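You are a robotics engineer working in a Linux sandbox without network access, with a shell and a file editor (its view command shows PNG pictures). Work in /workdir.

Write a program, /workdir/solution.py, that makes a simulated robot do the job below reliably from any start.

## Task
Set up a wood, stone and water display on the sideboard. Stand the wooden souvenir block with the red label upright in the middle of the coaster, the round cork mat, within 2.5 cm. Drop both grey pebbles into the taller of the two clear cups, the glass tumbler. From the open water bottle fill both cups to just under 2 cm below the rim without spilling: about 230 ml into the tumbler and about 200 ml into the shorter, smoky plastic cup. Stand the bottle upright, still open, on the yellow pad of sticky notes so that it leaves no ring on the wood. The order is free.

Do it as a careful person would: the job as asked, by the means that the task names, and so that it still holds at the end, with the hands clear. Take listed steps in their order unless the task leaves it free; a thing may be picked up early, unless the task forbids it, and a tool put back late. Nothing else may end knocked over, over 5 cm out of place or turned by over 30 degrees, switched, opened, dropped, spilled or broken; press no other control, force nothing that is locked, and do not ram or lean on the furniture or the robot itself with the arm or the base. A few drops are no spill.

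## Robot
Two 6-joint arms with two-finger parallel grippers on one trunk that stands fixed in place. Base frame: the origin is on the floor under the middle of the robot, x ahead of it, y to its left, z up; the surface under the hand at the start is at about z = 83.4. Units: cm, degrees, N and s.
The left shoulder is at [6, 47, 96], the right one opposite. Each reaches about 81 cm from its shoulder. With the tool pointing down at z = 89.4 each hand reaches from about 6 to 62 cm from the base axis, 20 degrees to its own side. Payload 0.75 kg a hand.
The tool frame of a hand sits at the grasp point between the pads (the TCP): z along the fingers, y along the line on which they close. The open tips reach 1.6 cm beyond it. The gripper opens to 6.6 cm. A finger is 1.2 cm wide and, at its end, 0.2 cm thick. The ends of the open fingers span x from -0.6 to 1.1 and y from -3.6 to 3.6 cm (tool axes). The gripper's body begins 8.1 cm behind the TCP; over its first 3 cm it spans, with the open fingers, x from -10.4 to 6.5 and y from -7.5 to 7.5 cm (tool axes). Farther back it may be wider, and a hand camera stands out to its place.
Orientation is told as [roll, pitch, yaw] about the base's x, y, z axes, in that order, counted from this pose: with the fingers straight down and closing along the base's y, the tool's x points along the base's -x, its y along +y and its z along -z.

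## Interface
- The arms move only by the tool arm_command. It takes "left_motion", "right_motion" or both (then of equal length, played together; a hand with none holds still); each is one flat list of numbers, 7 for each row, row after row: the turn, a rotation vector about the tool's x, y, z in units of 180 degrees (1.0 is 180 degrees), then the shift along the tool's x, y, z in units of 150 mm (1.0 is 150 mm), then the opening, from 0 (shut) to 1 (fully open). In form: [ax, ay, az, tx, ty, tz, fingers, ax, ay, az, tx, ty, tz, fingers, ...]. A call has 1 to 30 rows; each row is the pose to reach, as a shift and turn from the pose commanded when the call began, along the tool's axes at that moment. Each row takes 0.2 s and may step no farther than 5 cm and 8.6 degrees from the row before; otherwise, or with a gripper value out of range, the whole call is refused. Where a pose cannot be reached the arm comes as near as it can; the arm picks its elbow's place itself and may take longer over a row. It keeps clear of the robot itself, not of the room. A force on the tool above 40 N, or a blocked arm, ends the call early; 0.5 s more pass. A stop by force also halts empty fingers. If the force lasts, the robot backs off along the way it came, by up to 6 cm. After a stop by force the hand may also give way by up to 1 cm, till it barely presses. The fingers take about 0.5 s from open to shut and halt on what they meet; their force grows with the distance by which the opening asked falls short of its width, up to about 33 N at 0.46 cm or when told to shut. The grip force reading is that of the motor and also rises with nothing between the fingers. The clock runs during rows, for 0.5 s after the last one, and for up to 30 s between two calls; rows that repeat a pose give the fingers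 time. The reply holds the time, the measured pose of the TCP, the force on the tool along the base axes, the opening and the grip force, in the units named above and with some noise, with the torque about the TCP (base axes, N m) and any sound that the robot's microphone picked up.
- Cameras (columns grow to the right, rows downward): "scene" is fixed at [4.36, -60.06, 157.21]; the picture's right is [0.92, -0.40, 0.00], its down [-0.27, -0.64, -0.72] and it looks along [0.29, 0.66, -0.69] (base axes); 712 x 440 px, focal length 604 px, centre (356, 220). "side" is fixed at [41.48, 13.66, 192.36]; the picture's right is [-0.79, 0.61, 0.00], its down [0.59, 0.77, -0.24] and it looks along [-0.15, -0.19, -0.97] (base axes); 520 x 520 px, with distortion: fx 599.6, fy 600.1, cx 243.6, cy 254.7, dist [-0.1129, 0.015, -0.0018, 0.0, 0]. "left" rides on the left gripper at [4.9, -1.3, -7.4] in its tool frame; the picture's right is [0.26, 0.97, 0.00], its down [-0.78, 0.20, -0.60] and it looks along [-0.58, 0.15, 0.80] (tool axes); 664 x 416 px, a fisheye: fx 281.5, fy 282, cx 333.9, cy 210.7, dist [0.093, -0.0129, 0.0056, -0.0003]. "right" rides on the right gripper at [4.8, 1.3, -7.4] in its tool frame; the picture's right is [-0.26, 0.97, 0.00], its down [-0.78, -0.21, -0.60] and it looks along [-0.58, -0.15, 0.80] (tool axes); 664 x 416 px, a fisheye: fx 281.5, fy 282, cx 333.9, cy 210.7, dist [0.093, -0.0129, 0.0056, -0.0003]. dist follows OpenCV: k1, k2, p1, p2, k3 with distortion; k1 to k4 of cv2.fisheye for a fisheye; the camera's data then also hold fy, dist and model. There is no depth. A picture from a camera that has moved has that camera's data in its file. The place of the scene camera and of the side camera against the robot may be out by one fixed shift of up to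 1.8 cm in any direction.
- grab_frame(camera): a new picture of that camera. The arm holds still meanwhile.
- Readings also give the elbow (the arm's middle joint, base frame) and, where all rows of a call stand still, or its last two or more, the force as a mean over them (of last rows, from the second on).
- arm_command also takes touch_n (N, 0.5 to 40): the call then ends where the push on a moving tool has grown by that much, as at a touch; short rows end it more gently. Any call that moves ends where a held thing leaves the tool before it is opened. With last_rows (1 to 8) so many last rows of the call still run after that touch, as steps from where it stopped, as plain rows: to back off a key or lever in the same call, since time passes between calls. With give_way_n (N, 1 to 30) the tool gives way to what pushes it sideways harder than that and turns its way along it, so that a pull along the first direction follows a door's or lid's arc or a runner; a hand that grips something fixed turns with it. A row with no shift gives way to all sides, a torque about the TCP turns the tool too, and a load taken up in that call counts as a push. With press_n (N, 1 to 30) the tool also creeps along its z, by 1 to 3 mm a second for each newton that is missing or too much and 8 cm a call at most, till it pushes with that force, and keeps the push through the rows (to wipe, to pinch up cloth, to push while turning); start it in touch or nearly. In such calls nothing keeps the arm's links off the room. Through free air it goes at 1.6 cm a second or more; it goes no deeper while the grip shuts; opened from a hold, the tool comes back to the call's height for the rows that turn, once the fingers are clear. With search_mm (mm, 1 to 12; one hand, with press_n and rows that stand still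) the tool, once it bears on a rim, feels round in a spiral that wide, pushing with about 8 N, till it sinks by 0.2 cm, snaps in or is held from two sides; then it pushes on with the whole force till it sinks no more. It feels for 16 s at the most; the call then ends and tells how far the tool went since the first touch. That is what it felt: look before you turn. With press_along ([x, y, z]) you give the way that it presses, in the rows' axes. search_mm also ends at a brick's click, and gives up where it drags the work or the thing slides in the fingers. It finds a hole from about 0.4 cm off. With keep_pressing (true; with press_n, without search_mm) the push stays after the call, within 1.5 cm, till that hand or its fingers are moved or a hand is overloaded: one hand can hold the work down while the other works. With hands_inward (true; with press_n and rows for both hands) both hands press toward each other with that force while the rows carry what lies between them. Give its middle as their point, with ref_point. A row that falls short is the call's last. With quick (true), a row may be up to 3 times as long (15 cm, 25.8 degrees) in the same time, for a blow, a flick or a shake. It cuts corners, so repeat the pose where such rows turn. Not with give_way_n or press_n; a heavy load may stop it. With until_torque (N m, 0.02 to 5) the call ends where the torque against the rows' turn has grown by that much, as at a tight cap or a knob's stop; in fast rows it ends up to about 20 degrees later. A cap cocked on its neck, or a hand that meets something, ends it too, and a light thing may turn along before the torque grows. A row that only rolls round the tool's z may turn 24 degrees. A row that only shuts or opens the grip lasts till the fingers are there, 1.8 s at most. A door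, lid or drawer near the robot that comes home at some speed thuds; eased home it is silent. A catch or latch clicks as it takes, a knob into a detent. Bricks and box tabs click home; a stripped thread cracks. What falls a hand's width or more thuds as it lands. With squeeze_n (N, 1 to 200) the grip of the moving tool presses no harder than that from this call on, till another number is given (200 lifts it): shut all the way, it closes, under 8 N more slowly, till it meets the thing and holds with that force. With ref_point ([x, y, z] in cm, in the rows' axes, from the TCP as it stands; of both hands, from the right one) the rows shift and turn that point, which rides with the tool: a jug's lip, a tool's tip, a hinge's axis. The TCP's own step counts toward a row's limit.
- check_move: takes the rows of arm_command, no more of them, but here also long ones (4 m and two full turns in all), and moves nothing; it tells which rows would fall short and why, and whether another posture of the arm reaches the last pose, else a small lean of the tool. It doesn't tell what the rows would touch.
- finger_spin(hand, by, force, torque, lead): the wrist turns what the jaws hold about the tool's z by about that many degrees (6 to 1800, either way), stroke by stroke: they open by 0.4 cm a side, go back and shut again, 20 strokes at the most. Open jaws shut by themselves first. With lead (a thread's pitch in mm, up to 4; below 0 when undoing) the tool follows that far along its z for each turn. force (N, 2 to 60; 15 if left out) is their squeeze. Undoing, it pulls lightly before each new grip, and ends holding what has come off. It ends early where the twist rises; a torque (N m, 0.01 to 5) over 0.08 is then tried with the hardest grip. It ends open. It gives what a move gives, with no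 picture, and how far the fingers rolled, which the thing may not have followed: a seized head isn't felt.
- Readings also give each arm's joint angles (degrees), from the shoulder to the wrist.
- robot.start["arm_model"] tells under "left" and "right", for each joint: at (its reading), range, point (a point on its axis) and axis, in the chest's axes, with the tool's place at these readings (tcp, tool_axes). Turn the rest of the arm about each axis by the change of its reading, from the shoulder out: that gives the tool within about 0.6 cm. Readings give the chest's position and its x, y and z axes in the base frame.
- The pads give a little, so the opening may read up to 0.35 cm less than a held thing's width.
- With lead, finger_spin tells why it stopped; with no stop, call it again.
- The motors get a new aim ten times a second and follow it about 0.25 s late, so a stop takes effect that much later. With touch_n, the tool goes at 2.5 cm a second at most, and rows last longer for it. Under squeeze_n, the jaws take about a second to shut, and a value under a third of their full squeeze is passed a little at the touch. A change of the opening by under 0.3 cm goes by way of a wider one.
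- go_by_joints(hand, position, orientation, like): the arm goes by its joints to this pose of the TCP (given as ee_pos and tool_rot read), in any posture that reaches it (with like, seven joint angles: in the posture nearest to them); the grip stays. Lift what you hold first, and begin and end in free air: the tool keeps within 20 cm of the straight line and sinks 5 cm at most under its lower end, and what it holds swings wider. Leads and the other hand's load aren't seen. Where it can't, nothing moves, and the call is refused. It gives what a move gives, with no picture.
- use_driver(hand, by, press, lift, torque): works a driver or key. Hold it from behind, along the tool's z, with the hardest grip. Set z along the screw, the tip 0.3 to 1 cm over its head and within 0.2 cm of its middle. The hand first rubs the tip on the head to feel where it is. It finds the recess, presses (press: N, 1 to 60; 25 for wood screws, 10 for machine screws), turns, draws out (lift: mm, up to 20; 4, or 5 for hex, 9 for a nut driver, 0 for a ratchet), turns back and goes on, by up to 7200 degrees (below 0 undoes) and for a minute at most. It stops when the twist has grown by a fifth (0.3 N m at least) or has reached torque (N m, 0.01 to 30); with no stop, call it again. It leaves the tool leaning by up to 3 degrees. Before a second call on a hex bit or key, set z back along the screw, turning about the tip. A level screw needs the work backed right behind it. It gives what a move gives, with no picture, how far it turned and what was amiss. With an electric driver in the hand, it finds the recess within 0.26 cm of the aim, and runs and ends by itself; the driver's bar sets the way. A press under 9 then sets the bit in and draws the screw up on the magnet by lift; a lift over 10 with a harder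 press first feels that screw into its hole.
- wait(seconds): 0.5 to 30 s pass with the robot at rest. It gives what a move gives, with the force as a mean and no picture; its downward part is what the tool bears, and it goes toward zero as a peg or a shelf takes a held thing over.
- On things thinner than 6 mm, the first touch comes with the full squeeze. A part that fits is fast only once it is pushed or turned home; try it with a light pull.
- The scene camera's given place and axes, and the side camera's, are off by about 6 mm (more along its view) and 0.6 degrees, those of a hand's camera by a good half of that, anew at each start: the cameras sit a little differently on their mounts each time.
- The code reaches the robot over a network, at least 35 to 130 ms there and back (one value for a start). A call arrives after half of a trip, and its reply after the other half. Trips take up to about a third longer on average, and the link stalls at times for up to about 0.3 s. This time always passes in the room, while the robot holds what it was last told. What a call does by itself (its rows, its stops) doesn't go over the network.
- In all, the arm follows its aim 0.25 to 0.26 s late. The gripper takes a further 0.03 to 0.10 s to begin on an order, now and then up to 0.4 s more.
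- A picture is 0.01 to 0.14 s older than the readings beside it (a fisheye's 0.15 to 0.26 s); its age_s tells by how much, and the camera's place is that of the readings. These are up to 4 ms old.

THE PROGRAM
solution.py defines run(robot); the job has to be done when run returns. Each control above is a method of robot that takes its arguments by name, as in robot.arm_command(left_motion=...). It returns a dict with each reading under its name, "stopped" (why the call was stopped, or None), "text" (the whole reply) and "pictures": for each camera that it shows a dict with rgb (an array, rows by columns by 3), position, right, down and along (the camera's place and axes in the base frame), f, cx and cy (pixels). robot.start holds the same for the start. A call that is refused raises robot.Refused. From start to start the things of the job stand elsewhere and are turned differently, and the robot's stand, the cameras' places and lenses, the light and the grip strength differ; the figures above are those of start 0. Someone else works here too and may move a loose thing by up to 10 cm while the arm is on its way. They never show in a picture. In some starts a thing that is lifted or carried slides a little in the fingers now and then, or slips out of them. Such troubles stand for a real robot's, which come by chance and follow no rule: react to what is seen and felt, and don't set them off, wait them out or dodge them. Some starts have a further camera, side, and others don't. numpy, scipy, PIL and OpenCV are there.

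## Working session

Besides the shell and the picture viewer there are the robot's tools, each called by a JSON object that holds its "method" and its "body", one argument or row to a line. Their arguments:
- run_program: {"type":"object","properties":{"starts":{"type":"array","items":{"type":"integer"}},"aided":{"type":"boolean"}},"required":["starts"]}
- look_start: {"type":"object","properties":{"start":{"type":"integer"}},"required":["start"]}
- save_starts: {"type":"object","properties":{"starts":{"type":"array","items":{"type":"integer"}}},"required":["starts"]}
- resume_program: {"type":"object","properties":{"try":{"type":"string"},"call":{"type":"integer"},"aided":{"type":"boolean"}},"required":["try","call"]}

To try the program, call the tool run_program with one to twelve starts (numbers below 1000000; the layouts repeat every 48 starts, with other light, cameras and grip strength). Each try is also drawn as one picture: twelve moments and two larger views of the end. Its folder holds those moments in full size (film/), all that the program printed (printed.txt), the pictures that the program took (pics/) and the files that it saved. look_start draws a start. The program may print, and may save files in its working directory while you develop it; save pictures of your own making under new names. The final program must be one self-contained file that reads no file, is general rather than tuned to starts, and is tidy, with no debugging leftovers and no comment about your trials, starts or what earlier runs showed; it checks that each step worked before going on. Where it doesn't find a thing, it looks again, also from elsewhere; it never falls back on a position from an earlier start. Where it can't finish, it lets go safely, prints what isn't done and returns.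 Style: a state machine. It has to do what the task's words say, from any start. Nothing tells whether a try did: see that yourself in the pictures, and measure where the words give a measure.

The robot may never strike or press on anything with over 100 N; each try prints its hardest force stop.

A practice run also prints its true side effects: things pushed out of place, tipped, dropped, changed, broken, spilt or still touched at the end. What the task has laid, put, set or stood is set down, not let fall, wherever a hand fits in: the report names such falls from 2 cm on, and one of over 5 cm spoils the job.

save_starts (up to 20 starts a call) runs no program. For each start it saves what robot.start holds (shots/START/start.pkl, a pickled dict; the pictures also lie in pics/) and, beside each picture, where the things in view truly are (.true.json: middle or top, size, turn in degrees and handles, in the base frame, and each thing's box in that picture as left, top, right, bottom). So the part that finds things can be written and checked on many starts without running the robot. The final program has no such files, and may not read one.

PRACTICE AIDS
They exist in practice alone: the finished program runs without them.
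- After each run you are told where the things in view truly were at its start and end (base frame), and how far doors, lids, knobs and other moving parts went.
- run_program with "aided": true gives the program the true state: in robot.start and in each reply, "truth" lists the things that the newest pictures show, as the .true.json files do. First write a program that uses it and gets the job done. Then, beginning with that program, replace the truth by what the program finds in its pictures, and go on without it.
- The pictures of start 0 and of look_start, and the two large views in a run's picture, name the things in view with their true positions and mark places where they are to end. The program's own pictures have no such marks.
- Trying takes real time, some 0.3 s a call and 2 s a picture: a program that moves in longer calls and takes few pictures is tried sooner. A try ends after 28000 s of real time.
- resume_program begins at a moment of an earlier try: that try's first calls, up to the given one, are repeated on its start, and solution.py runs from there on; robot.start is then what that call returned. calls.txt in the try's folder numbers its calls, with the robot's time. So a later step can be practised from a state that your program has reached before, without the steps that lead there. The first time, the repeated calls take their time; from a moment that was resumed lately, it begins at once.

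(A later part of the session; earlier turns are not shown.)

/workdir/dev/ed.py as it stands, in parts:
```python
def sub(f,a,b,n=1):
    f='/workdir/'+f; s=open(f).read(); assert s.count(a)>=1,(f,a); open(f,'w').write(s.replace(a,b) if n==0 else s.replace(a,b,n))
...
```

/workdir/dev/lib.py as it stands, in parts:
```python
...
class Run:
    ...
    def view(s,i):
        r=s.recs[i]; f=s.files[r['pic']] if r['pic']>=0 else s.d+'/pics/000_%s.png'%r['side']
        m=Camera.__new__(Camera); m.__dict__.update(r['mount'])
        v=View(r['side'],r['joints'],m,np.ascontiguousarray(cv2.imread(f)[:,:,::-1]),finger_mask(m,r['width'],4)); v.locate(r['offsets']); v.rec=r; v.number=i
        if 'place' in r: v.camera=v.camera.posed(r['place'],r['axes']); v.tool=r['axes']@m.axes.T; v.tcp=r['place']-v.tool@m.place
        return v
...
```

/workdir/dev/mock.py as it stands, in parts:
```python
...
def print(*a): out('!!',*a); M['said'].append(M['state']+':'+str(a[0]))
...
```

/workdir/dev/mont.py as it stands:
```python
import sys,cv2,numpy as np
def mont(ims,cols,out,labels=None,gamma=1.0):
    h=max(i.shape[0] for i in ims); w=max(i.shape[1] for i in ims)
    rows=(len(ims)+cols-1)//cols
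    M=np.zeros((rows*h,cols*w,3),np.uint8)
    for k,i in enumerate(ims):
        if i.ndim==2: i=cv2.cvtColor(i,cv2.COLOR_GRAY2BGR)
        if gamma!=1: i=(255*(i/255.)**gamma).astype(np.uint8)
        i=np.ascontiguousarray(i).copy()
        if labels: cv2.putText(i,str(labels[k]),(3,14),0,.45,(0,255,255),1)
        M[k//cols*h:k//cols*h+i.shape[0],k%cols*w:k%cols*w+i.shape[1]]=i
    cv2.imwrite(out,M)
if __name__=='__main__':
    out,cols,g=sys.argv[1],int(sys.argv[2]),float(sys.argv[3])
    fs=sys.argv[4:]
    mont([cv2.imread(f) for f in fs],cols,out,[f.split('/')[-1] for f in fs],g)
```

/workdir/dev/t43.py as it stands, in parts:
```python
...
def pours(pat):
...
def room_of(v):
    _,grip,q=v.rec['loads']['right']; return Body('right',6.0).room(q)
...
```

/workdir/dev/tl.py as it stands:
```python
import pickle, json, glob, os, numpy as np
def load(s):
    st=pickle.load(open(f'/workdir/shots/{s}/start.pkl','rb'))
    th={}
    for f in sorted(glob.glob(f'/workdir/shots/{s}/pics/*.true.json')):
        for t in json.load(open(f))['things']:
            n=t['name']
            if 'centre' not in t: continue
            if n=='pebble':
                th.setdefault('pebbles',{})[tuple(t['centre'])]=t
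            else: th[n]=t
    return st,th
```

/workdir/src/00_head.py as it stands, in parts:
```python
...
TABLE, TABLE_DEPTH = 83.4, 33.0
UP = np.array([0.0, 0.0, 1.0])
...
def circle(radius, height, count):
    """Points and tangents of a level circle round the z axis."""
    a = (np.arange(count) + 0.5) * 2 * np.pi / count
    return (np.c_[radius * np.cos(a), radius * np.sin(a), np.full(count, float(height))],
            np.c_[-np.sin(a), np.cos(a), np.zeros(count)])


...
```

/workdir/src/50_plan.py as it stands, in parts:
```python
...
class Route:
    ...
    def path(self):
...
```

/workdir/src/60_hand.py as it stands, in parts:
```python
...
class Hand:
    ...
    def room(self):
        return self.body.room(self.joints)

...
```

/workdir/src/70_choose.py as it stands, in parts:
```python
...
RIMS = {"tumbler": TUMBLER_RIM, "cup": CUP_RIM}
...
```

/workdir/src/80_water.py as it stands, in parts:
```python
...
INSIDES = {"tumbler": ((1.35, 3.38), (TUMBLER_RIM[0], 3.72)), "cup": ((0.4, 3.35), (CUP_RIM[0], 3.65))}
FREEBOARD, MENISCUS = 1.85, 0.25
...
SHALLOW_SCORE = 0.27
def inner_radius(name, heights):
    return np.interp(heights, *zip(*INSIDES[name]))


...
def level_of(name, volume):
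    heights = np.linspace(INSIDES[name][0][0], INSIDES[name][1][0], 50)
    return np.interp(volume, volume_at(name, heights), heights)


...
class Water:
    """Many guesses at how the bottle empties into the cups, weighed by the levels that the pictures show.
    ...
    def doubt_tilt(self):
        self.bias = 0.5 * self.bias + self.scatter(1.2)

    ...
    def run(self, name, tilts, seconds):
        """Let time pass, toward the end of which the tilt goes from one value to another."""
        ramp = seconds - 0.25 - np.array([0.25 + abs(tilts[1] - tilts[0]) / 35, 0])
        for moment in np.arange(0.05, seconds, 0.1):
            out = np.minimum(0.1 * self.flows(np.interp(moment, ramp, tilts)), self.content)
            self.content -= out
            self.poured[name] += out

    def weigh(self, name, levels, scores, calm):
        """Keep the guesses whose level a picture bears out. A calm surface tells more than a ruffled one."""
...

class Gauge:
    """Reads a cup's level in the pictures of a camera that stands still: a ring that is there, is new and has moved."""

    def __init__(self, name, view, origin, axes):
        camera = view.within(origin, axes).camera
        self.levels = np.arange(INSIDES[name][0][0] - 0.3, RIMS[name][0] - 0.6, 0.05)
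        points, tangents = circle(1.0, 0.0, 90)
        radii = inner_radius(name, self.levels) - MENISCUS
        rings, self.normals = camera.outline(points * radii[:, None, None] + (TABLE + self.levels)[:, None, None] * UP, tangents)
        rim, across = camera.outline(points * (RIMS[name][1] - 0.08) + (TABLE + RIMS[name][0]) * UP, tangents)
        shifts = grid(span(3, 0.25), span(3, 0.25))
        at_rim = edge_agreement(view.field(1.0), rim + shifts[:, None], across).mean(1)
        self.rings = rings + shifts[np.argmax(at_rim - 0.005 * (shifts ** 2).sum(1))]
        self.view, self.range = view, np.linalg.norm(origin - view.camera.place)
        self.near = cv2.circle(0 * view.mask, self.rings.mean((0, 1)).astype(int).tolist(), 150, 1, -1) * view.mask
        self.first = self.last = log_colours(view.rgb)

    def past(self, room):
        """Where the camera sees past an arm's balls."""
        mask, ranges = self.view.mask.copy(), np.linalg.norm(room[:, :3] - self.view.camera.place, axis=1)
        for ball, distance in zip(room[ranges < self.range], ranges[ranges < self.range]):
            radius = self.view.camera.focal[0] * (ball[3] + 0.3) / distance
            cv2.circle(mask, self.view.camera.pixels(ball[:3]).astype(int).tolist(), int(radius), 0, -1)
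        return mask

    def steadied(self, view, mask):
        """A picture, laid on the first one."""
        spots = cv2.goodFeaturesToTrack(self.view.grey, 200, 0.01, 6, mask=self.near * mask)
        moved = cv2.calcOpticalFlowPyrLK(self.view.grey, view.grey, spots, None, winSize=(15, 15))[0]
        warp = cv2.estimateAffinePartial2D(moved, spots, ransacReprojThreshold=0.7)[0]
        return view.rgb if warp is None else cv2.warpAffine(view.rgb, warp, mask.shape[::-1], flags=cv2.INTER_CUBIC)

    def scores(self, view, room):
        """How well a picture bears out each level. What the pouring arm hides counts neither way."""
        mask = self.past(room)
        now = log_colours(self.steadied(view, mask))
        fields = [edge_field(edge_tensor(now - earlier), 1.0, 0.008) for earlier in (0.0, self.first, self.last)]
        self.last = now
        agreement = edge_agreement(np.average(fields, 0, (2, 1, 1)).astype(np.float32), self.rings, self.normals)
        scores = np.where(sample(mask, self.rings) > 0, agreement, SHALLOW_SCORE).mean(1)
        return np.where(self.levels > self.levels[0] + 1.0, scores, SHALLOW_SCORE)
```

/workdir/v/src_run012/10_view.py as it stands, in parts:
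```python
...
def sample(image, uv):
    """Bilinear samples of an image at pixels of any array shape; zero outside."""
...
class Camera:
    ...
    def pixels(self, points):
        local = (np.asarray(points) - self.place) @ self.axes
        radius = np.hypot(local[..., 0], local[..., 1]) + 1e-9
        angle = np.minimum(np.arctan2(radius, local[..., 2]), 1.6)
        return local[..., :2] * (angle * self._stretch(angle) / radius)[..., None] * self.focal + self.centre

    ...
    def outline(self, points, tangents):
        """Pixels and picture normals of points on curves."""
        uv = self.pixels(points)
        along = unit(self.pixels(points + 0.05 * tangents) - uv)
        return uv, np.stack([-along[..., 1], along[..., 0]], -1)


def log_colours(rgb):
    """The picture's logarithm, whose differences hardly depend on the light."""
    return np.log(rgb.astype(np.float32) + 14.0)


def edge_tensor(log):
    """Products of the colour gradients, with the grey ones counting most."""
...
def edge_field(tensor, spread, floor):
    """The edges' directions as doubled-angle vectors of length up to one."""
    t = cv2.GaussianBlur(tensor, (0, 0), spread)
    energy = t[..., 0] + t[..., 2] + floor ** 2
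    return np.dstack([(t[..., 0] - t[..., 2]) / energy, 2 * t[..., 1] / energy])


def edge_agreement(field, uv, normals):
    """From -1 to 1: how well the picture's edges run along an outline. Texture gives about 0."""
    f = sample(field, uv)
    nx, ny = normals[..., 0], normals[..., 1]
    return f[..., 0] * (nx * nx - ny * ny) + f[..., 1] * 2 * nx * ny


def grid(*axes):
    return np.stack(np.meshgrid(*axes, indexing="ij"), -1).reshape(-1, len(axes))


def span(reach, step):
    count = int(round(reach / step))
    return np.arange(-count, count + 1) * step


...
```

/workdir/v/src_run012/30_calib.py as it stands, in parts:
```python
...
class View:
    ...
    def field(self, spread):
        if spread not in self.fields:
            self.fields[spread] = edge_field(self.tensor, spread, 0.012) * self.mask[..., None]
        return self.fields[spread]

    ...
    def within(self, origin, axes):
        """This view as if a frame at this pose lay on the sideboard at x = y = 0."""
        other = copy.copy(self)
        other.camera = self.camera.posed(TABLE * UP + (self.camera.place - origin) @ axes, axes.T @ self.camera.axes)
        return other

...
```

```bash
cd /workdir; cat runs/013_start121/dev.txt | cut -c1-200; cat dev/t42.py; cat dev/t43.py
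```

```text
  0   0.0 == survey None
 33  29.7     wall 0.65@[ 59. -25.] coaster 0.82[0.2 0.1] block 0.69[0.3 0.3] trophy 0.55[-0.  0.] chest 0.69[0.2 0.1] bottle 0.65[0.  0.3] tumbler 0.58[0.2 0.1] cup 0.56[0.1 0.2] pad
 33  29.7     0.81[-0.2  0.1] lid 0.41[-0.   0.5] pebble 1 0.74[0.  0.1] pebble 2 0.46[-0.2  0.1] lamp 0.50@[ 50.5 -52.8]
 33  29.7    offsets [array([ 0.8,  0.2, -0.3, -3.1, -0.5,  2. ]), array([-0. ,  0.2,  0.2, -0.5,  0.3,  0.3])]
 33  29.7 == pick_block block
 33  29.7    choice grasp the block cost 5.5 15 q [ 52.  33.  51.   9.  84. 142.]
 36  35.0    spot block v12 left range 27 scores [0.65 0.59 0.34] err [ 0.33  0.69 -0.14] yaw 0 tilt 0.6
 41  44.7    grasp left err [ 0.05 -0.1  -0.04] 0.5deg F [-5.  6.  2.] w 0.97
 46  50.9 == place_block block
 46  50.9    choice set the block down cost 1.7 0.0 q [ 48.   5. 107.  13.  56. 132.]
 47  54.8    choice watch the coaster cost 1.5 [97.5 52.  30. ] q [ 54.  22.  82.  33.  51. -59.]
 50  91.2    held v13 [0.54 0.42 0.31 0.33] change [-0.13 -0.36 -0.01] [-2.9 -1.2 -0.4] tilt 3.3 w 0.97 true tilt 2 centre err [ 0.1   0.35 -0.6 ]
 50  91.2    spot coaster v13 right range 30 scores [0.66 0.72 0.5 ] err [ 0.17 -0.95 -0.1 ] yaw 0 tilt 0.4
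 63 164.3    touch_down left err [-0.1 -0.2 -0.2] 0.8deg F [-1. -0.  4.] w 0.98 above [-0.1  -0.2   0.05]
 64 165.9    release left err [-0.09  0.14 -0.28] 0.2deg F [-4.  3.  2.] w 6.57
 65 168.5 == check_stand block
 65 168.5    choice look for the block cost 0.3 [22.5 70.  30. ] q [ 77.   5.  84. -20.  94.  98.]
 68 173.9    TRUTH MOVED wooden souvenir block [30.4, 17.1, 94.5] -> [30.6, 16.2, 90.3] tilt 0
 68 173.9    choice look for the block cost 0.7 [-60.  70.  30.] q [ 46. -28. 117.   5.  71. -15.]
 71 179.3    refind block [14, 15]  0.58[31.  17.7  0. ] 0.58[30.9 17.8  0. ] 0.53[31.2 18.   0.1]; 0.60[30.9 17.7  0. ] 0.60[30.9 17.8  0. ]; -> [30.91 17.71  0.  ] truth [30.58 17.1  84.  ]
 71 179.3 == pick_pebble pebble 1
 71 179.3    choice grasp the pebble cost 2.6 [-60.  70.   0.] q [ 31.  28.  79. -21.  75.  97.]
 77 195.6    spot pebble 1 v16 right range 18 scores [0.67 0.67 0.17] err [-0.07  0.16  0.14] yaw -0 tilt 0.1
 86 206.3    touch_down right err [0.13 0.07 0.09] 0.5deg F [ 4.  4. 10.] w 4.61 above [ 0.13  0.07 -0.29]
 88 209.6    grasp right err [-0.03 -0.03  0.08] 0.3deg F [ 8.  7. 12.] w 2.03
 89 211.4 == drop_pebble pebble 1
 89 211.4    choice reach into the tumbler cost 0.2 [-45.  90.   0.] q [45. 22. 71. -0. 87. 90.]
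 92 217.2    spot tumbler v17 right range 22 scores [0.58 0.6  0.16] err [ 0.19  0.04 -0.4 ] yaw -0 tilt 0.3
101 229.4    release right err [ 0.05 -0.09 -0.09] 0.3deg F [0. 1. 0.] w 3.03
102 231.7 == check_pebble pebble 1
104 232.7    TRUTH MOVED pebble2.0 [39.3, -14.0, 96.7] -> [38.5, -12.9, 85.3] tilt 0
104 232.7    spot tumbler v18 right range 22 scores [0.64 0.64 0.33] err [ 0.22 -0.1  -0.38] yaw -0 tilt 0.2
104 232.7    inside v18 1
104 232.7 == pick_pebble pebble 2
104 232.7    choice grasp the pebble cost 0.7 [-67.5  80.    0. ] q [ 63.  27.  76.  -8.  83. 132.]
108 239.2    spot pebble 2 v19 right range 18 scores [0.37 0.36 0.11] NONE
108 239.2 !! Trouble: the pebble 2 is not where it was.
108 239.2 == recover pebble 2
110 244.2    choice look for the pebble 2 cost 0.1 [-30.  70.  30.] q [ 79.  28.  58. -19. 100. 107.]
113 247.3    choice look for the pebble 2 cost 0.7 [52.5 70.  30. ] q [ 65. -14. 114.  -5.  61.  14.]
116 252.8    refind pebble 2 [20, 21]  0.52[29.5 -8.3  0. ] 0.27[ 22.6 -18.2   0. ] 0.26[ 19.3 -13.7   0. ]; -> [29.45 -8.3   0.  ] truth [29.8 -8.4 83.4]
116 252.8 == pick_pebble pebble 2
116 252.8    choice grasp the pebble cost 0.7 [120.  90.   0.] q [ 59.  22.  85.   0.  73. -61.]
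120 259.7    spot pebble 2 v22 right range 18 scores [0.46 0.48 0.15] err [ 0.02 -0.33  0.05] yaw -0 tilt 0.1
129 270.5    touch_down right err [0.13 0.02 0.13] 0.4deg F [ 2.  1. 12.] w 4.52 above [ 0.13  0.02 -0.23]
131 273.6    grasp right err [0.19 0.06 0.13] 0.5deg F [-0. -2.  7.] w 2.00
132 275.4 == drop_pebble pebble 2
132 275.4    choice reach into the tumbler cost 0.1 [105.  90.   0.] q [ 46.  23.  70.   0.  87. -59.]
135 280.1    spot tumbler v23 right range 23 scores [0.45 0.46 0.21] err [ 0.18 -0.17 -0.32] yaw -0 tilt 0.1
139 287.5    release right err [-0.09  0.02 -0.05] 0.2deg F [5. 3. 2.] w 3.00
140 289.9 == check_pebble pebble 2
142 290.9    TRUTH MOVED pebble3.0 [38.5, -13.1, 98.0] -> [40.5, -12.8, 85.2] tilt 170
142 290.9    TRUTH MOVED pebble2.0 [38.5, -12.9, 85.3] -> [37.8, -12.5, 85.3] tilt 0
142 290.9    spot tumbler v24 right range 22 scores [0.67 0.67 0.15] err [ 0.15 -0.2  -0.32] yaw -0 tilt 0.2
142 290.9    inside v24 2
142 290.9 == pick_bottle tumbler
142 290.9    choice grasp the bottle cost 2.7 -0.09 q [  30.   -4.  154. -132.   47.  157.]
146 301.0    spot bottle v25 right range 22 scores [0.54 0.56 0.12] err [ 0.42 -0.16 -0.  ] yaw -0 tilt 0.6
150 306.5    spot bottle v26 right range 17 scores [0.47 0.49 0.17] err [ 0.27 -0.11 -0.02] yaw -0 tilt 0.1
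156 316.2    grasp right err [ 0.03  0.01 -0.02] 0.3deg F [ 1. -2.  5.] w 5.68
159 320.9 == aim_bottle tumbler
161 321.9    held v27 [0.46 0.51 0.43 0.34] change [ 0.54 -0.74 -0.5 ] [-2.5 -5.1 -0. ] tilt 5.2 w 5.68 true tilt 1 centre err [-0.06 -0.36 -0.59]
161 321.9    choice pour into the tumbler cost 1.9 [ 97.5 -78.    2.5] q [ 57.   2. 128. -88.  50.  75.]
161 321.9    choice watch the tumbler cost 0.5 [-97.5  52.   22. ] q [ 48.  36.  57.  31.  64. -58.]
164 330.0    spot tumbler v28 left range 26 scores [0.58 0.63 0.2 ] err [0.61 0.43 0.09] yaw -0 tilt 0.6
168 337.8    held v29 [0.48 0.43 0.32 0.21] change [-0.02 -0.1   0.05] [-0.7 -0.2 -0. ] tilt 45.8 w 5.70 true tilt 44 centre err [ 0.14 -0.12 -0.34]
168 337.8    choice watch the tumbler cost 0.5 [-97.5  52.   22. ] q [ 48.  36.  57.  31.  64. -58.]
170 339.8    spot tumbler v30 left range 25 scores [0.64 0.64 0.21] err [0.63 0.47 0.12] yaw -0 tilt 0.5
170 339.8 == pour tumbler
184 353.4    level v31 tilt 73.7 72 peak 2.05 (0.34) est 1.95+-0.20 bias -0.3 ease 23 content 458 prior 1.95 
188 357.3    level v32 tilt 78.6 76 peak 2.90 (0.31) est 2.84+-0.30 bias -0.7 ease 22 content 427 prior 2.88 
192 360.8    level v33 tilt 81.4 79 peak 2.25 (0.29) est 3.77+-0.44 bias -0.8 ease 22 content 394 prior 3.76 
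196 364.5    level v34 tilt 84.2 82 peak 4.85 (0.37) est 4.86+-0.27 bias -0.6 ease 22 content 350 prior 4.90 
200 368.1    level v35 tilt 85.9 84 peak 5.05 (0.33) est 5.83+-0.27 bias -0.7 ease 22 content 311 prior 5.91 
203 370.6    level v36 tilt 87.3 85 peak 6.55 (0.32) est 6.52+-0.17 bias -0.7 ease 22 content 283 prior 6.52 
207 375.6 == check_level tumbler
209 377.9    level v37 tilt 74.3 72 peak 6.85 (0.43) est 7.02+-0.14 bias -1.3 ease 23 content 255 prior 7.40 calm
209 377.9 == pour tumbler
213 382.1    level v38 tilt 87.9 86 peak 6.90 (0.45) est 7.02+-0.13 bias -1.5 ease 24 content 253 prior 7.11 
216 385.7 == check_level tumbler
218 387.5    level v39 tilt 74.9 73 peak 7.20 (0.44) est 7.22+-0.11 bias -1.7 ease 25 content 242 prior 7.34 calm
219 390.9 == aim_bottle cup
221 391.8    held v40 [0.48 0.43 0.28 0.2 ] change [ 0.1   0.05 -0.02] [ 0.4 -0.4 -0. ] tilt 45.3 w 5.68 true tilt 44 centre err [ 0.16 -0.2  -0.36]
221 391.8    choice pour into the cup cost 4.6 [ 90. -65.   4.] q [ 42.  19.  95. -62.  39.  35.]
221 391.8    choice watch the cup cost 2.0 [-45.  52.  35.] q [56. 13. 83. -9. 47. 14.]
224 397.3    spot cup v41 left range 36 scores [0.46 0.46 0.42] err [0.02 0.77 0.2 ] yaw 0 tilt 0.1
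228 403.7    held v42 [0.45 0.4  0.25 0.26] change [ 0.04  0.03 -0.  ] [ 0.  -0.5 -0. ] tilt 44.5 w 5.68 true tilt 44 centre err [ 0.26 -0.15 -0.3 ]
228 403.7    choice watch the cup cost 2.0 [-45.  52.  35.] q [56. 13. 83. -9. 47. 14.]
230 405.1    spot cup v43 left range 36 scores [0.5  0.51 0.22] err [-0.09  0.87  0.27] yaw 0 tilt 0.2
230 405.1 == pour cup
235 413.1    level v44 tilt 89.4 89 peak 1.15 (0.50) est 0.90+-0.35 bias -0.3 ease 26 content 227 prior 0.67 
239 416.3    level v45 tilt 90.5 90 peak 2.60 (0.49) est 2.55+-0.49 bias 0.5 ease 27 content 174 prior 2.12 
243 420.0    level v46 tilt 92.2 92 peak 3.30 (0.55) est 3.45+-0.30 bias 0.1 ease 29 content 135 prior 3.74 
247 423.6    level v47 tilt 94.2 94 peak 4.45 (0.52) est 4.43+-0.21 bias 0.0 ease 29 content 97 prior 4.48 
250 426.1    level v48 tilt 95.1 94 peak 4.65 (0.46) est 4.92+-0.19 bias -0.2 ease 29 content 75 prior 5.06 
253 428.6    level v49 tilt 95.6 95 peak 5.20 (0.48) est 5.28+-0.15 bias -0.3 ease 30 content 59 prior 5.35 
257 433.6 == check_level cup
259 435.4    level v50 tilt 84.2 84 peak 5.55 (0.64) est 5.57+-0.13 bias -0.4 ease 31 content 43 prior 5.69 calm
260 439.3 == place_bottle bottle
260 439.3    choice stand the bottle on the pad cost 0.0 0.0 q [ 39.  21. 107. -99.  34. 123.]
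264 447.2    choice watch the pad cost 1.9 [-60.  45.  30.] q [ 53.  37.  63.   9.  35. -12.]
267 450.6    spot pad v51 left range 30 scores [0.63 0.63 0.62] err [0.02 0.53 0.21] yaw 7 tilt 0.4
269 452.1    held v52 [0.46 0.4  0.25 0.21] change [ 0.05 -0.05  0.02] [-0.1 -0.1  0. ] tilt 0.5 w 5.65 true tilt 5 centre err [ 0.1  -0.24 -0.6 ]
282 465.3    touch_down right err [-0.02  0.1  -0.26] 0.3deg F [-2. -1.  2.] w 5.65 above [-0.02  0.1  -0.39]
283 466.6    release right err [-0.03  0.04 -0.29] 0.2deg F [ 0. -0.  3.] w 6.60
285 471.6 == check_stand bottle
285 471.6    choice look for the bottle cost 0.5 [ 0. 70. 30.] q [ 41.  11.  65. -13.  88.  39.]
288 476.5    TRUTH MOVED water bottle [54.3, -21.6, 99.0] -> [53.6, -21.0, 95.1] tilt 0
288 476.5    choice look for the bottle cost 1.4 [52.5 70.  30. ] q [ 18.   7.  71.  11.  85. -33.]
291 481.2    refind bottle [53, 54]  0.67[ 53.8 -21.1   0. ]; 0.59[ 53.7 -21.1   0. ]; -> [ 53.85 -21.09   0.  ] truth [ 53.6 -21.   84.4]
291 481.2 == finish None
293 490.1 real 1420 s, cpu 63 s, pictures 55
exec(open('/workdir/dev/lib.py').read())
ims=[];lab=[]
for d in sorted(glob.glob('runs/'+sys.argv[1])):
    if not os.path.exists(d+'/log.pkl'): continue
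    R=Run(d.split('/')[1]); T=true_places(R.start); done=set()
    for e in R.events:
        if e['kind']=='gauge' and e['name'] not in done:
            n=e['name']; done.add(n); v=R.view(e['view']); _,grip,q=v.rec['loads']['right']; tcp,tool,_=forward('right',q); o,a=tcp+tool@grip[0],tool@grip[1]
            tb=[t for t in v.rec['truth'] if t['name']=='water bottle']; tc=true_frame(v,n)
            berr=o+10.65*a[:,2]-tb[0]['centre'] if tb and 'centre' in tb[0] else np.full(3,np.nan)
            first=[r for r in R.recs if r['state']=='pick_block'][0]['places'][n]; mine=[r for r in R.recs if r['state']=='pick_bottle'][0]['places'][n]
            t=tc[0] if tc else on_table(T[n])
            print(R.name[-3:],n[:3],'bottle err',berr,'| miss by watcher',(e['origin']-t-berr)[:2],'survey',first[:2]-t[:2]-berr[:2],'right',mine[:2]-t[:2]-berr[:2])
            K=2;H=75; im=overlay(v,'bottle',(o,a),k=K,col=(0,0,255)); overlay(v,n,(e['origin'],e['axes']),im,k=K); c=v.camera.pixels(o+BOTTLE_HEIGHT*a[:,2]-3*UP)
            ims.append(cv2.getRectSubPix(im,(2*H*K,2*H*K),tuple(map(float,(c+.5)*K)))[::-1,::-1].copy()); lab.append('%s %s'%(R.name[-3:],n))
os.remove('v/a.png'); mont(ims[:10],5,'v/a.png',lab[:10])
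exec(open('/workdir/dev/lib.py').read())
# score strips of every pour: x = picture, y = level
def pours(pat):
    for d in sorted(glob.glob('runs/'+pat)):
        if not os.path.exists(d+'/log.pkl'): continue
        R=Run(d.split('/')[1]); done=set()
        for k,e in enumerate(R.events):
            if e['kind']=='gauge' and e['name'] not in done:
                done.add(e['name']); later=[]
                for f in R.events[k+1:]:
                    if f['kind']=='gauge': break
                    if f['kind']=='weigh': later.append(f['view'])
                yield R,e,later[:14]
def room_of(v):
    _,grip,q=v.rec['loads']['right']; return Body('right',6.0).room(q)
def strip(levels,S,marks=None):
    top=9.0; H=180; im=np.zeros((H,14*14,3),np.uint8); y=top-(np.arange(H)+.5)*top/H
    for i,s in enumerate(S):
        c=np.interp(y,levels,s,left=0,right=0); im[:,14*i:14*i+13]=cv2.applyColorMap(np.clip(c/.7*255,0,255).astype(np.uint8)[:,None],cv2.COLORMAP_INFERNO)
        j=int((top-levels[np.argmax(s)])/top*H); im[j,14*i+4:14*i+9]=(0,255,0)
    return im
if __name__=='__main__':
    ims=[];lab=[]
    for R,e,vs in pours(sys.argv[1]):
        v=R.view(e['view']); G=Gauge(e['name'],v,e['origin'],e['axes']); S=[]
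        for i in vs:
            w=R.view(i); S.append(G.scores(w,room_of(w)) if G.scores.__code__.co_argcount>2 else G.scores(w))
        ims.append(strip(G.levels,S)); lab.append('%s %s %.0f'%(R.name[-3:],e['name'][:3],np.linalg.norm(v.camera.place-e['origin'])))
    os.remove('v/a.png'); mont(ims,6,'v/a.png',lab)
```

```bash
cd /workdir; cat > dev/t45.py <<'E'
exec(open('/workdir/dev/t43.py').read().split("if __name__")[0])
for R,e,vs in pours(sys.argv[1]):
    v=R.view(e['view']); G=Gauge(e['name'],v,e['origin'],e['axes']); c=e['origin']+5*UP; u0=v.camera.pixels(c); A=[];B=[];C=[]
    for i in vs:
        w=R.view(i); mask=G.past(room_of(w)); A.append(w.camera.pixels(c)-u0)
        spots=cv2.goodFeaturesToTrack(v.grey,200,0.01,6,mask=G.near*mask)
        moved=cv2.calcOpticalFlowPyrLK(v.grey,w.grey,spots,None,winSize=(15,15))[0]
        warp=cv2.estimateAffinePartial2D(spots,moved,ransacReprojThreshold=0.7)[0]
        B.append(warp@np.r_[u0,1]-u0); C.append(np.median((moved-spots)[:,0],0))
    f=lambda X:' '.join('%4.1f,%4.1f'%tuple(x) for x in X[:9])
    print(R.name[-3:],e['name'][:3],'read',f(A)); print('        warp',f(B)); print('        med ',f(C))
E
python dev/t45.py '013_start11[678]'
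```

```text
116 tum read -0.1, 0.4 -0.1, 0.6 -0.2, 0.9  0.1, 1.0  0.1, 1.2  0.1, 1.5  0.1, 1.5  0.4, 1.9  0.4, 2.3
        warp  0.1, 0.2 -0.0, 0.2  0.0, 0.3 -0.0, 0.2  0.0, 0.5  0.4, 1.0  0.0, 1.0  0.0, 1.0  0.3, 0.5
        med   0.0, 0.2  0.0, 0.1  0.1, 0.3  0.0, 0.0  0.1, 0.4  0.3, 1.0  0.2, 0.5  0.3, 0.8  0.1, 0.7
116 cup read  0.1,-3.6  0.3,-4.2  0.2,-4.9  0.3,-5.4  0.3,-5.8  0.3,-6.2  0.5,-7.1  0.6,-8.4
        warp -0.0,-3.4  0.6,-5.2  0.7,-6.3  0.8,-6.6  0.2,-7.3  0.7,-7.7  1.3,-9.1  1.9,-10.5
        med  -0.7,-0.5 -0.7,-0.4 -0.9,-4.1 -1.0,-5.0 -1.1,-4.6 -1.1,-5.8 -1.1,12.7 -1.4, 1.4
117 tum read -0.1, 0.3 -0.1, 0.4 -0.1, 0.6 -0.2, 0.7 -0.4, 0.7 -0.5, 0.9 -0.6, 1.0 -0.6, 1.1 -0.5, 1.1
        warp -0.2, 0.0 -0.2, 0.1 -0.3, 0.2 -0.3, 0.1 -0.2, 0.2 -0.3, 0.3 -0.2, 0.2 -0.2, 0.1 -0.4, 0.1
        med  -0.2, 0.1 -0.1, 0.0 -0.3,-0.0 -0.0, 0.1 -0.1, 0.5 -0.3, 0.1  0.1, 0.2 -0.0, 0.2 -0.1, 0.1
117 cup read -0.2,-0.4  0.0,-0.6 -0.0,-0.9  0.0,-1.1 -0.2,-1.3 -0.1,-1.5 -0.0,-2.0 -0.0,-2.4  0.0,-2.6
        warp -0.3,-0.3 -0.4,-0.4 -0.3,-0.9 -0.2,-1.7 -0.2,-1.4 -0.2,-1.4 -0.5,-2.8  0.3,-1.9 -0.2,-2.7
        med  -0.5,-0.2 -0.6,-0.3 -0.5,-0.8 -0.7,-2.1 -0.6,-1.4 -0.6,-1.5 -0.9,-1.6 -0.6,-2.3 -0.9,-2.1
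118 tum read -0.1,-0.1 -0.2, 0.1 -0.2, 0.2 -0.4, 0.1 -0.4, 0.2 -0.5, 0.4 -0.5, 0.5 -0.3, 1.0 -0.4, 1.2
        warp -0.1,-0.1 -0.1,-0.0 -0.1, 0.1 -0.0, 0.1 -0.1, 0.0 -0.2, 0.1 -0.1, 0.2 -0.1, 0.2 -0.1, 0.2
        med  -0.0,-0.2 -0.1,-0.1  0.0,-0.0  0.0,-0.0 -0.0,-0.0  0.2, 0.3  0.0, 0.1  0.0, 0.3  0.0, 0.3
118 cup read  0.1,-0.7  0.2,-1.1  0.2,-1.7  0.2,-2.1  0.3,-2.5  0.3,-2.7  0.4,-3.1  0.4,-3.7
        warp  0.0,-0.5 -0.0,-0.8  0.0,-1.2  0.0,-1.3 -0.1,-1.9  0.1, 0.0  0.1, 0.1  0.5,-4.4
        med  -0.3,-0.1 -0.4,-0.2 -0.3,-0.3 -0.4,-0.4 -0.6,-0.5 -0.3,-0.4 -0.4,-0.5 -0.5,-0.8
```

```bash
cd /workdir; python - <<'E'
exec(open('/workdir/dev/ed.py').read())
import inspect
print(open('/workdir/dev/ed.py').read())
s=open('src/80_water.py').read()
i=s.index('class Gauge:')
s=s[:i]+'''class Gauge:
    """Reads a cup's level in the pictures of a camera that stands still: a ring that is there, is new and has moved."""

    def __init__(self, name, view, origin, axes):
        camera = view.within(origin, axes).camera
        self.levels = np.arange(INSIDES[name][0][0] - 0.3, RIMS[name][0] - 0.6, 0.05)
        points, tangents = circle(1.0, 0.0, 90)
        radii, heights = inner_radius(name, self.levels)[:, None, None] - MENISCUS, self.levels[:, None, None]
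        rings, self.normals = camera.outline(points * radii + (TABLE + heights) * UP, tangents)
        rim, across = camera.outline(points * (RIMS[name][1] - 0.08) + (TABLE + RIMS[name][0]) * UP, tangents)
        shifts = grid(span(3, 0.25), span(3, 0.25))
        at_rim = edge_agreement(view.field(1.0), rim + shifts[:, None], across).mean(1)
        self.rings = rings + shifts[np.argmax(at_rim - 0.005 * (shifts ** 2).sum(1))]
        self.view, self.middle = view, origin + RIMS[name][0] / 2 * UP
        around = np.round(self.rings.mean((0, 1)) + grid(span(70, 1), span(70, 1)))
        self.marks = around[np.argsort(-np.linalg.norm(sample(view.field(1.0), around), axis=1))[:3000]]
        self.first = self.last = log_colours(view.rgb)

    def past(self, room):
        """Where the camera sees past an arm's balls."""
        camera, mask = self.view.camera, self.view.mask.copy()
        for ball, distance in zip(room, np.linalg.norm(room[:, :3] - camera.place, axis=1)):
            if distance < np.linalg.norm(self.middle - camera.place):
                radius = camera.focal[0] * (ball[3] + 0.3) / distance
                cv2.circle(mask, camera.pixels(ball[:3]).astype(int).tolist(), int(radius), 0, -1)
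        return mask

    def steadied(self, view, mask):
        """A picture, laid on the first one: the watching arm creeps, by about what its readings tell."""
        told = view.camera.pixels(self.middle) - self.view.camera.pixels(self.middle)
        shifts, marks = grid(span(2.5, 0.25), span(2.5, 0.25)), self.marks[sample(mask, self.marks) > 0]
        alike = sample(view.field(1.0), marks + told + shifts[:, None]) * sample(self.view.field(1.0), marks)
        x, y = told + shifts[np.argmax(alike.sum((1, 2)) / (len(marks) + 1) - 0.002 * (shifts ** 2).sum(1))]
        return cv2.warpAffine(view.rgb, np.array([[1, 0, -x], [0, 1, -y]]), mask.shape[::-1], flags=cv2.INTER_CUBIC)

    def scores(self, view, room):
        """How well a picture bears out each level. What the pouring arm hides counts neither way."""
        mask = self.past(room)
        now = log_colours(self.steadied(view, mask))
        fields = [edge_field(edge_tensor(now - earlier), 1.0, 0.008) for earlier in (0.0, self.first, self.last)]
        self.last = now
        agreement = edge_agreement(np.average(fields, 0, (2, 1, 1)).astype(np.float32), self.rings, self.normals)
        scores = np.where(sample(mask, self.rings) > 0, agreement, SHALLOW_SCORE).mean(1)
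        return np.where(self.levels > self.levels[0] + 1.0, scores, SHALLOW_SCORE)
'''
open('src/80_water.py','w').write(s)
E
cat > dev/t45.py <<'E'
exec(open('/workdir/dev/t43.py').read().split("if __name__")[0])
W=cv2.warpAffine; L=[]
def spy(im,M,*a,**k): L.append(-M[:,2]); return W(im,M,*a,**k)
cv2.warpAffine=spy
for R,e,vs in pours(sys.argv[1]):
    v=R.view(e['view']); G=Gauge(e['name'],v,e['origin'],e['axes']); L.clear(); A=[]
    for i in vs:
        w=R.view(i); G.steadied(w,G.past(room_of(w))); A.append(w.camera.pixels(G.middle)-v.camera.pixels(G.middle))
    f=lambda X:' '.join('%4.1f,%4.1f'%tuple(x) for x in X[:9])
    print(R.name[-3:],e['name'][:3],'told',f(A)); print('        seen',f(L))
E
python dev/t45.py '013_start11[6789]'; python dev/t43.py '013*'
```

```text
def sub(f,a,b,n=1):
    f='/workdir/'+f; s=open(f).read(); assert s.count(a)>=1,(f,a); open(f,'w').write(s.replace(a,b) if n==0 else s.replace(a,b,n))
def cut(f,a,b,new):
    f='/workdir/'+f; s=open(f).read(); i=s.index(a); j=s.index(b,i) if b else len(s); open(f,'w').write(s[:i]+new+s[j:])

116 tum told -0.1, 0.4 -0.1, 0.5 -0.2, 0.9  0.1, 0.9  0.1, 1.1  0.1, 1.4  0.1, 1.5  0.4, 1.9  0.4, 2.3
        seen -0.6, 0.1 -0.1, 1.0 -0.2, 1.2 -0.2, 0.2 -0.9, 0.9 -0.2, 0.9 -0.1, 1.5  0.1, 1.9 -0.1, 2.0
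116 cup told  0.1,-3.5  0.3,-4.1  0.2,-4.8  0.2,-5.3  0.3,-5.7  0.3,-6.0  0.5,-7.0  0.6,-8.2
        seen  0.1,-3.0  0.0,-4.1  0.9,-5.1  0.5,-6.0  0.0,-5.9  0.8,-7.0  1.0,-8.0  0.1,-9.0
117 tum told -0.1, 0.3 -0.1, 0.4 -0.1, 0.5 -0.1, 0.7 -0.4, 0.7 -0.5, 0.9 -0.6, 0.9 -0.5, 1.1 -0.5, 1.0
        seen -0.1, 0.0 -0.1, 0.1 -0.9, 1.0 -0.1, 0.7 -0.9, 0.2 -1.0, 0.9 -1.1, 0.9 -1.0, 1.1 -0.8, 1.0
117 cup told -0.2,-0.4  0.0,-0.6 -0.0,-0.9  0.0,-1.1 -0.2,-1.3 -0.1,-1.5 -0.0,-2.0 -0.0,-2.4  0.0,-2.5
        seen -1.0,-0.2 -1.0,-0.1 -1.0,-0.6 -1.0,-0.9 -0.9,-1.1 -0.9,-1.0 -0.0,-2.0 -1.0,-2.1 -1.0,-2.8
118 tum told -0.1,-0.1 -0.2, 0.0 -0.2, 0.2 -0.4, 0.0 -0.4, 0.2 -0.5, 0.3 -0.5, 0.5 -0.3, 0.9 -0.3, 1.1
        seen -0.4, 0.2 -0.7, 1.0 -0.2, 0.9 -0.2, 0.0  0.1, 0.2  0.0, 0.6 -0.2, 0.5 -0.1, 0.9 -0.1, 0.9
118 cup told  0.1,-0.6  0.2,-1.1  0.2,-1.7  0.2,-2.1  0.3,-2.4  0.3,-2.7  0.4,-3.0  0.4,-3.6
        seen  0.3,-0.9  0.4,-1.1  0.9,-1.7  1.0,-2.1  0.5,-1.9  0.8,-2.9  0.9,-2.7  0.9,-3.9
119 tum told  0.6,-0.9  0.7,-0.9  0.6,-0.6  0.7,-0.5  0.7,-0.0  0.8, 0.1  0.7, 0.6  0.7, 0.8
        seen  0.8,-0.2  0.2,-0.1  0.9,-0.4  0.4,-0.0  0.7,-0.0  0.0,-0.2  0.2, 0.1  0.2, 0.8
119 cup told -0.2,-1.4 -0.3,-2.0 -0.1,-2.6  0.0,-3.2  0.0,-3.8  0.0,-4.1  0.5,-4.9
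        seen  0.0,-0.9 -0.0,-1.0 -0.3,-1.9 -0.2,-2.9  0.0,-3.5  0.0,-3.6 -0.0,-4.1
```

View /workdir/v/a.png

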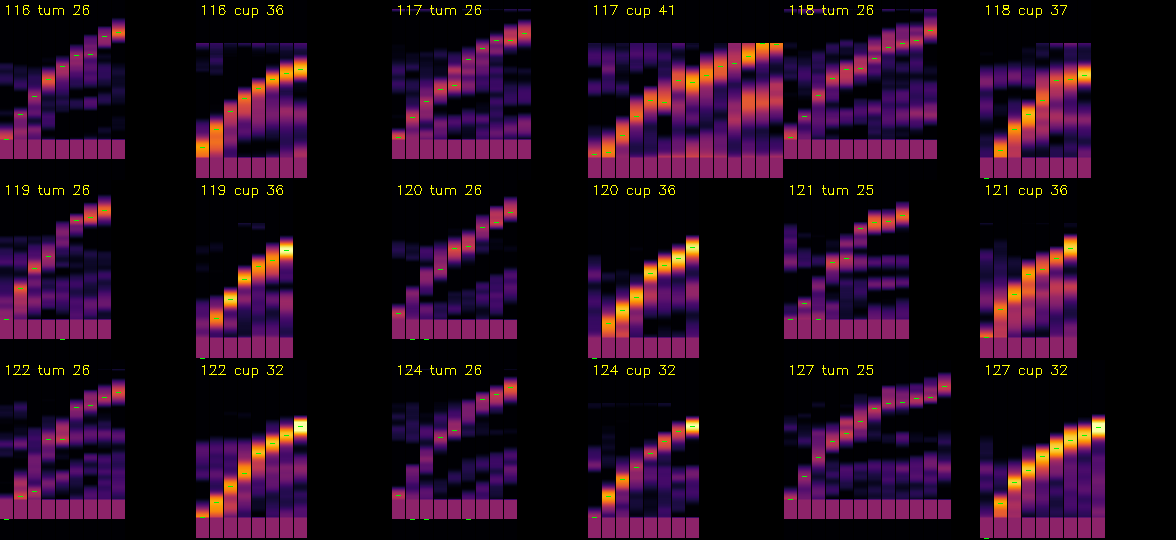

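```bash
cd /workdir; python - <<'E'
exec(open('/workdir/dev/ed.py').read())
sub('src/80_water.py',"around = np.round(self.rings.mean((0, 1)) + grid(span(70, 1), span(70, 1)))","around = self.rings.mean((0, 1)) + grid(span(70, 0.93), span(70, 0.93))")
E
python dev/t45.py '013_start11[6789]'; python dev/t43.py '013*'
```

```text
116 tum told -0.1, 0.4 -0.1, 0.5 -0.2, 0.9  0.1, 0.9  0.1, 1.1  0.1, 1.4  0.1, 1.5  0.4, 1.9  0.4, 2.3
        seen -0.6, 0.6 -0.1, 1.0 -0.2, 1.4 -0.4, 0.4 -0.7, 1.1 -0.2, 0.9  0.1, 1.8  0.4, 2.1  0.2, 2.3
116 cup told  0.1,-3.5  0.3,-4.1  0.2,-4.8  0.2,-5.3  0.3,-5.7  0.3,-6.0  0.5,-7.0  0.6,-8.2
        seen  0.3,-3.3  0.5,-4.4  0.4,-4.8  0.5,-5.8  0.5,-6.2  0.6,-6.8  0.7,-7.5  0.3,-9.0
117 tum told -0.1, 0.3 -0.1, 0.4 -0.1, 0.5 -0.1, 0.7 -0.4, 0.7 -0.5, 0.9 -0.6, 0.9 -0.5, 1.1 -0.5, 1.0
        seen -0.4, 0.3 -0.6, 0.1 -0.6, 0.8 -0.4, 0.7 -0.9, 0.4 -1.0, 0.9 -1.1, 0.9 -0.8, 0.8 -0.5, 1.0
117 cup told -0.2,-0.4  0.0,-0.6 -0.0,-0.9  0.0,-1.1 -0.2,-1.3 -0.1,-1.5 -0.0,-2.0 -0.0,-2.4  0.0,-2.5
        seen -1.0,-0.2 -1.0,-0.1 -0.8,-0.4 -0.7,-0.9 -0.7,-1.1 -0.9,-1.2 -0.3,-2.2 -0.5,-2.4 -0.7,-2.5
118 tum told -0.1,-0.1 -0.2, 0.0 -0.2, 0.2 -0.4, 0.0 -0.4, 0.2 -0.5, 0.3 -0.5, 0.5 -0.3, 0.9 -0.3, 1.1
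        seen -0.4, 0.4 -0.4, 0.8 -0.4, 1.2 -0.4, 0.5 -0.2, 0.2 -0.2, 0.6 -0.5, 0.7 -0.1, 0.9 -0.3, 0.9
118 cup told  0.1,-0.6  0.2,-1.1  0.2,-1.7  0.2,-2.1  0.3,-2.4  0.3,-2.7  0.4,-3.0  0.4,-3.6
        seen  0.6,-0.9  0.4,-1.1  0.7,-1.4  0.7,-2.1  0.5,-2.2  0.6,-2.7  0.6,-2.5  0.6,-3.6
119 tum told  0.6,-0.9  0.7,-0.9  0.6,-0.6  0.7,-0.5  0.7,-0.0  0.8, 0.1  0.7, 0.6  0.7, 0.8
        seen  0.6,-0.4  0.4,-0.4  0.4,-0.6  0.4,-0.3  0.5,-0.3  0.3,-0.2  0.2, 0.1  0.2, 0.5
119 cup told -0.2,-1.4 -0.3,-2.0 -0.1,-2.6  0.0,-3.2  0.0,-3.8  0.0,-4.1  0.5,-4.9
        seen -0.2,-0.9 -0.5,-1.3 -0.6,-1.9 -0.5,-2.7 -0.2,-3.5 -0.2,-3.6 -0.0,-4.4
```

View /workdir/v/a.png

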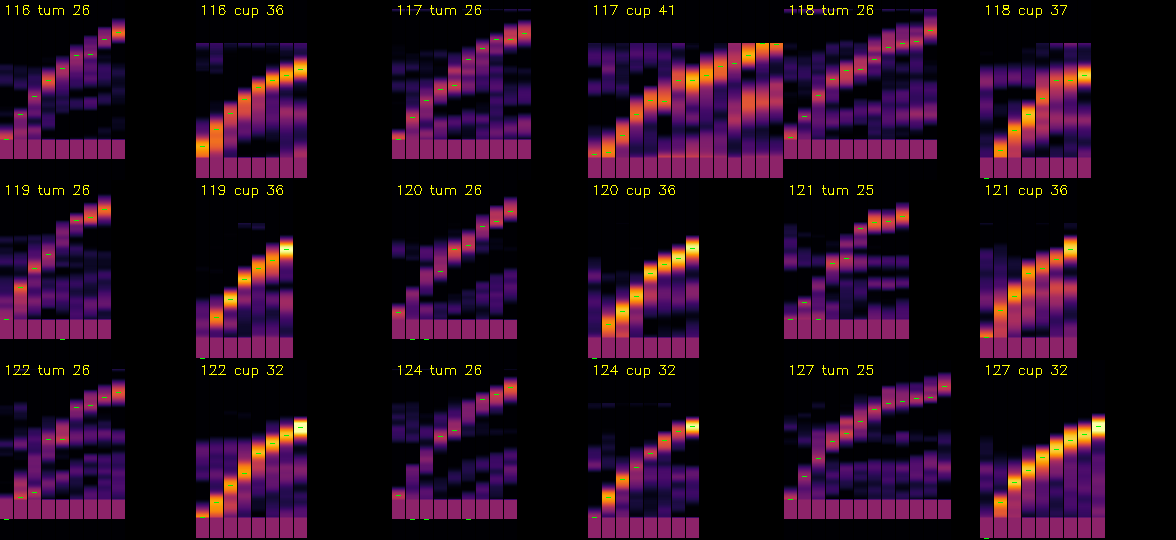

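```bash
cd /workdir; cat > dev/t46.py <<'E'
exec(open('/workdir/dev/t43.py').read().split("if __name__")[0])
# cache gauge scores of all pours, for replaying the filter
out={}
for d in sorted(glob.glob('runs/'+sys.argv[1])):
    if not os.path.exists(d+'/log.pkl'): continue
    R=Run(d.split('/')[1]); ev=[]; calm=[l for l in open(d+'/dev.txt') if ' level v' in l]; k=0
    for e in R.events:
        if e['kind']=='gauge': v=R.view(e['view']); G=Gauge(e['name'],v,e['origin'],e['axes']); ev.append(('gauge',e['name']))
        if e['kind']=='run': ev.append(('run',e['name'],e['args']))
        if e['kind']=='weigh':
            w=R.view(e['view']); ev.append(('weigh',e['name'],G.levels,G.scores(w,room_of(w)),'calm' in calm[k])); k+=1
    out[R.name]=ev
pickle.dump(out,open('v/pours_%s.pkl'%sys.argv[2],'wb'))
E
python dev/t46.py '013*' 013
cat > dev/t47.py <<'E'
exec(open('/workdir/dev/lib.py').read())
P={}
for f in sys.argv[1:]: P.update(pickle.load(open('v/pours_%s.pkl'%f,'rb')))
def peak(l,s):
    i=np.argmax(np.where(l>l[0]+1.1,s,0)); return l[i],s[i]
E=[];B=[]
for name,ev in P.items():
    W=Water(); Z=Water(); o=''; first=set()
    for e in ev:
        if e[0]=='gauge': W.doubt_tilt(); Z.doubt_tilt()
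        elif e[0]=='run': W.run(e[1],*e[2]); Z.run(e[1],*e[2])
        else:
            n=e[1]; pr=level_of(n,np.median(W.poured[n])); W.weigh(*e[1:]); p,s=peak(e[2],e[3])
            if e[4] and n not in first:
                first.add(n); bl=level_of(n,np.median(Z.poured[n])); E.append(pr-p); B.append(bl-p)
                o+=' | %s peak %.2f (%.2f) prior %+.2f post %+.2f blind %+.2f bias %+.1f ease %.0f'%(n[:3],p,s,pr-p,level_of(n,np.median(W.poured[n]))-p,bl-p,W.bias.mean(),W.ease.mean())
    print(name[-3:],o)
print('prior err mean %.2f sd %.2f; blind %.2f %.2f'%(np.mean(E),np.std(E),np.mean(B),np.std(B)))
E
python dev/t47.py 013
```

```text
116  | tum peak 7.35 (0.48) prior +0.03 post -0.00 blind -0.46 bias +0.6 ease 25 | cup peak 5.25 (0.57) prior +0.16 post +0.04 blind +0.28 bias +0.3 ease 26
117  | tum peak 7.00 (0.41) prior +0.41 post +0.15 blind -0.00 bias +0.2 ease 25 | cup peak 5.00 (0.42) prior -0.23 post -0.05 blind -0.13 bias +0.1 ease 25
118  | tum peak 7.45 (0.41) prior -0.04 post +0.00 blind -0.34 bias +0.4 ease 28 | cup peak 5.25 (0.63) prior +0.03 post -0.00 blind +0.32 bias -0.0 ease 26
119  | tum peak 7.10 (0.44) prior +0.33 post +0.07 blind -0.25 bias +0.4 ease 27 | cup peak 5.55 (0.71) prior -0.08 post -0.03 blind +0.11 bias +0.3 ease 27
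120  | tum peak 7.40 (0.38) prior +0.08 post +0.06 blind -0.43 bias +0.6 ease 26 | cup peak 5.60 (0.68) prior -0.15 post -0.02 blind +0.22 bias +0.3 ease 24
121  | tum peak 6.85 (0.47) prior +0.55 post +0.13 blind +0.94 bias -1.3 ease 22 | cup peak 5.55 (0.64) prior +0.01 post +0.01 blind -0.74 bias -0.1 ease 25
122  | tum peak 7.35 (0.43) prior +0.06 post +0.01 blind +0.17 bias -0.2 ease 23 | cup peak 5.65 (0.78) prior -0.15 post -0.04 blind -0.25 bias +0.3 ease 21
124  | tum peak 7.60 (0.45) prior -0.17 post -0.05 blind -0.83 bias +1.2 ease 25 | cup peak 5.70 (0.69) prior -0.06 post -0.02 blind +0.18 bias +0.8 ease 25
127  | tum peak 7.65 (0.36) prior -0.11 post +0.00 blind -0.20 bias +0.2 ease 26 | cup peak 5.70 (0.74) prior -0.15 post -0.06 blind -0.06 bias +0.1 ease 25
prior err mean 0.03 sd 0.21; blind -0.08 0.41
```

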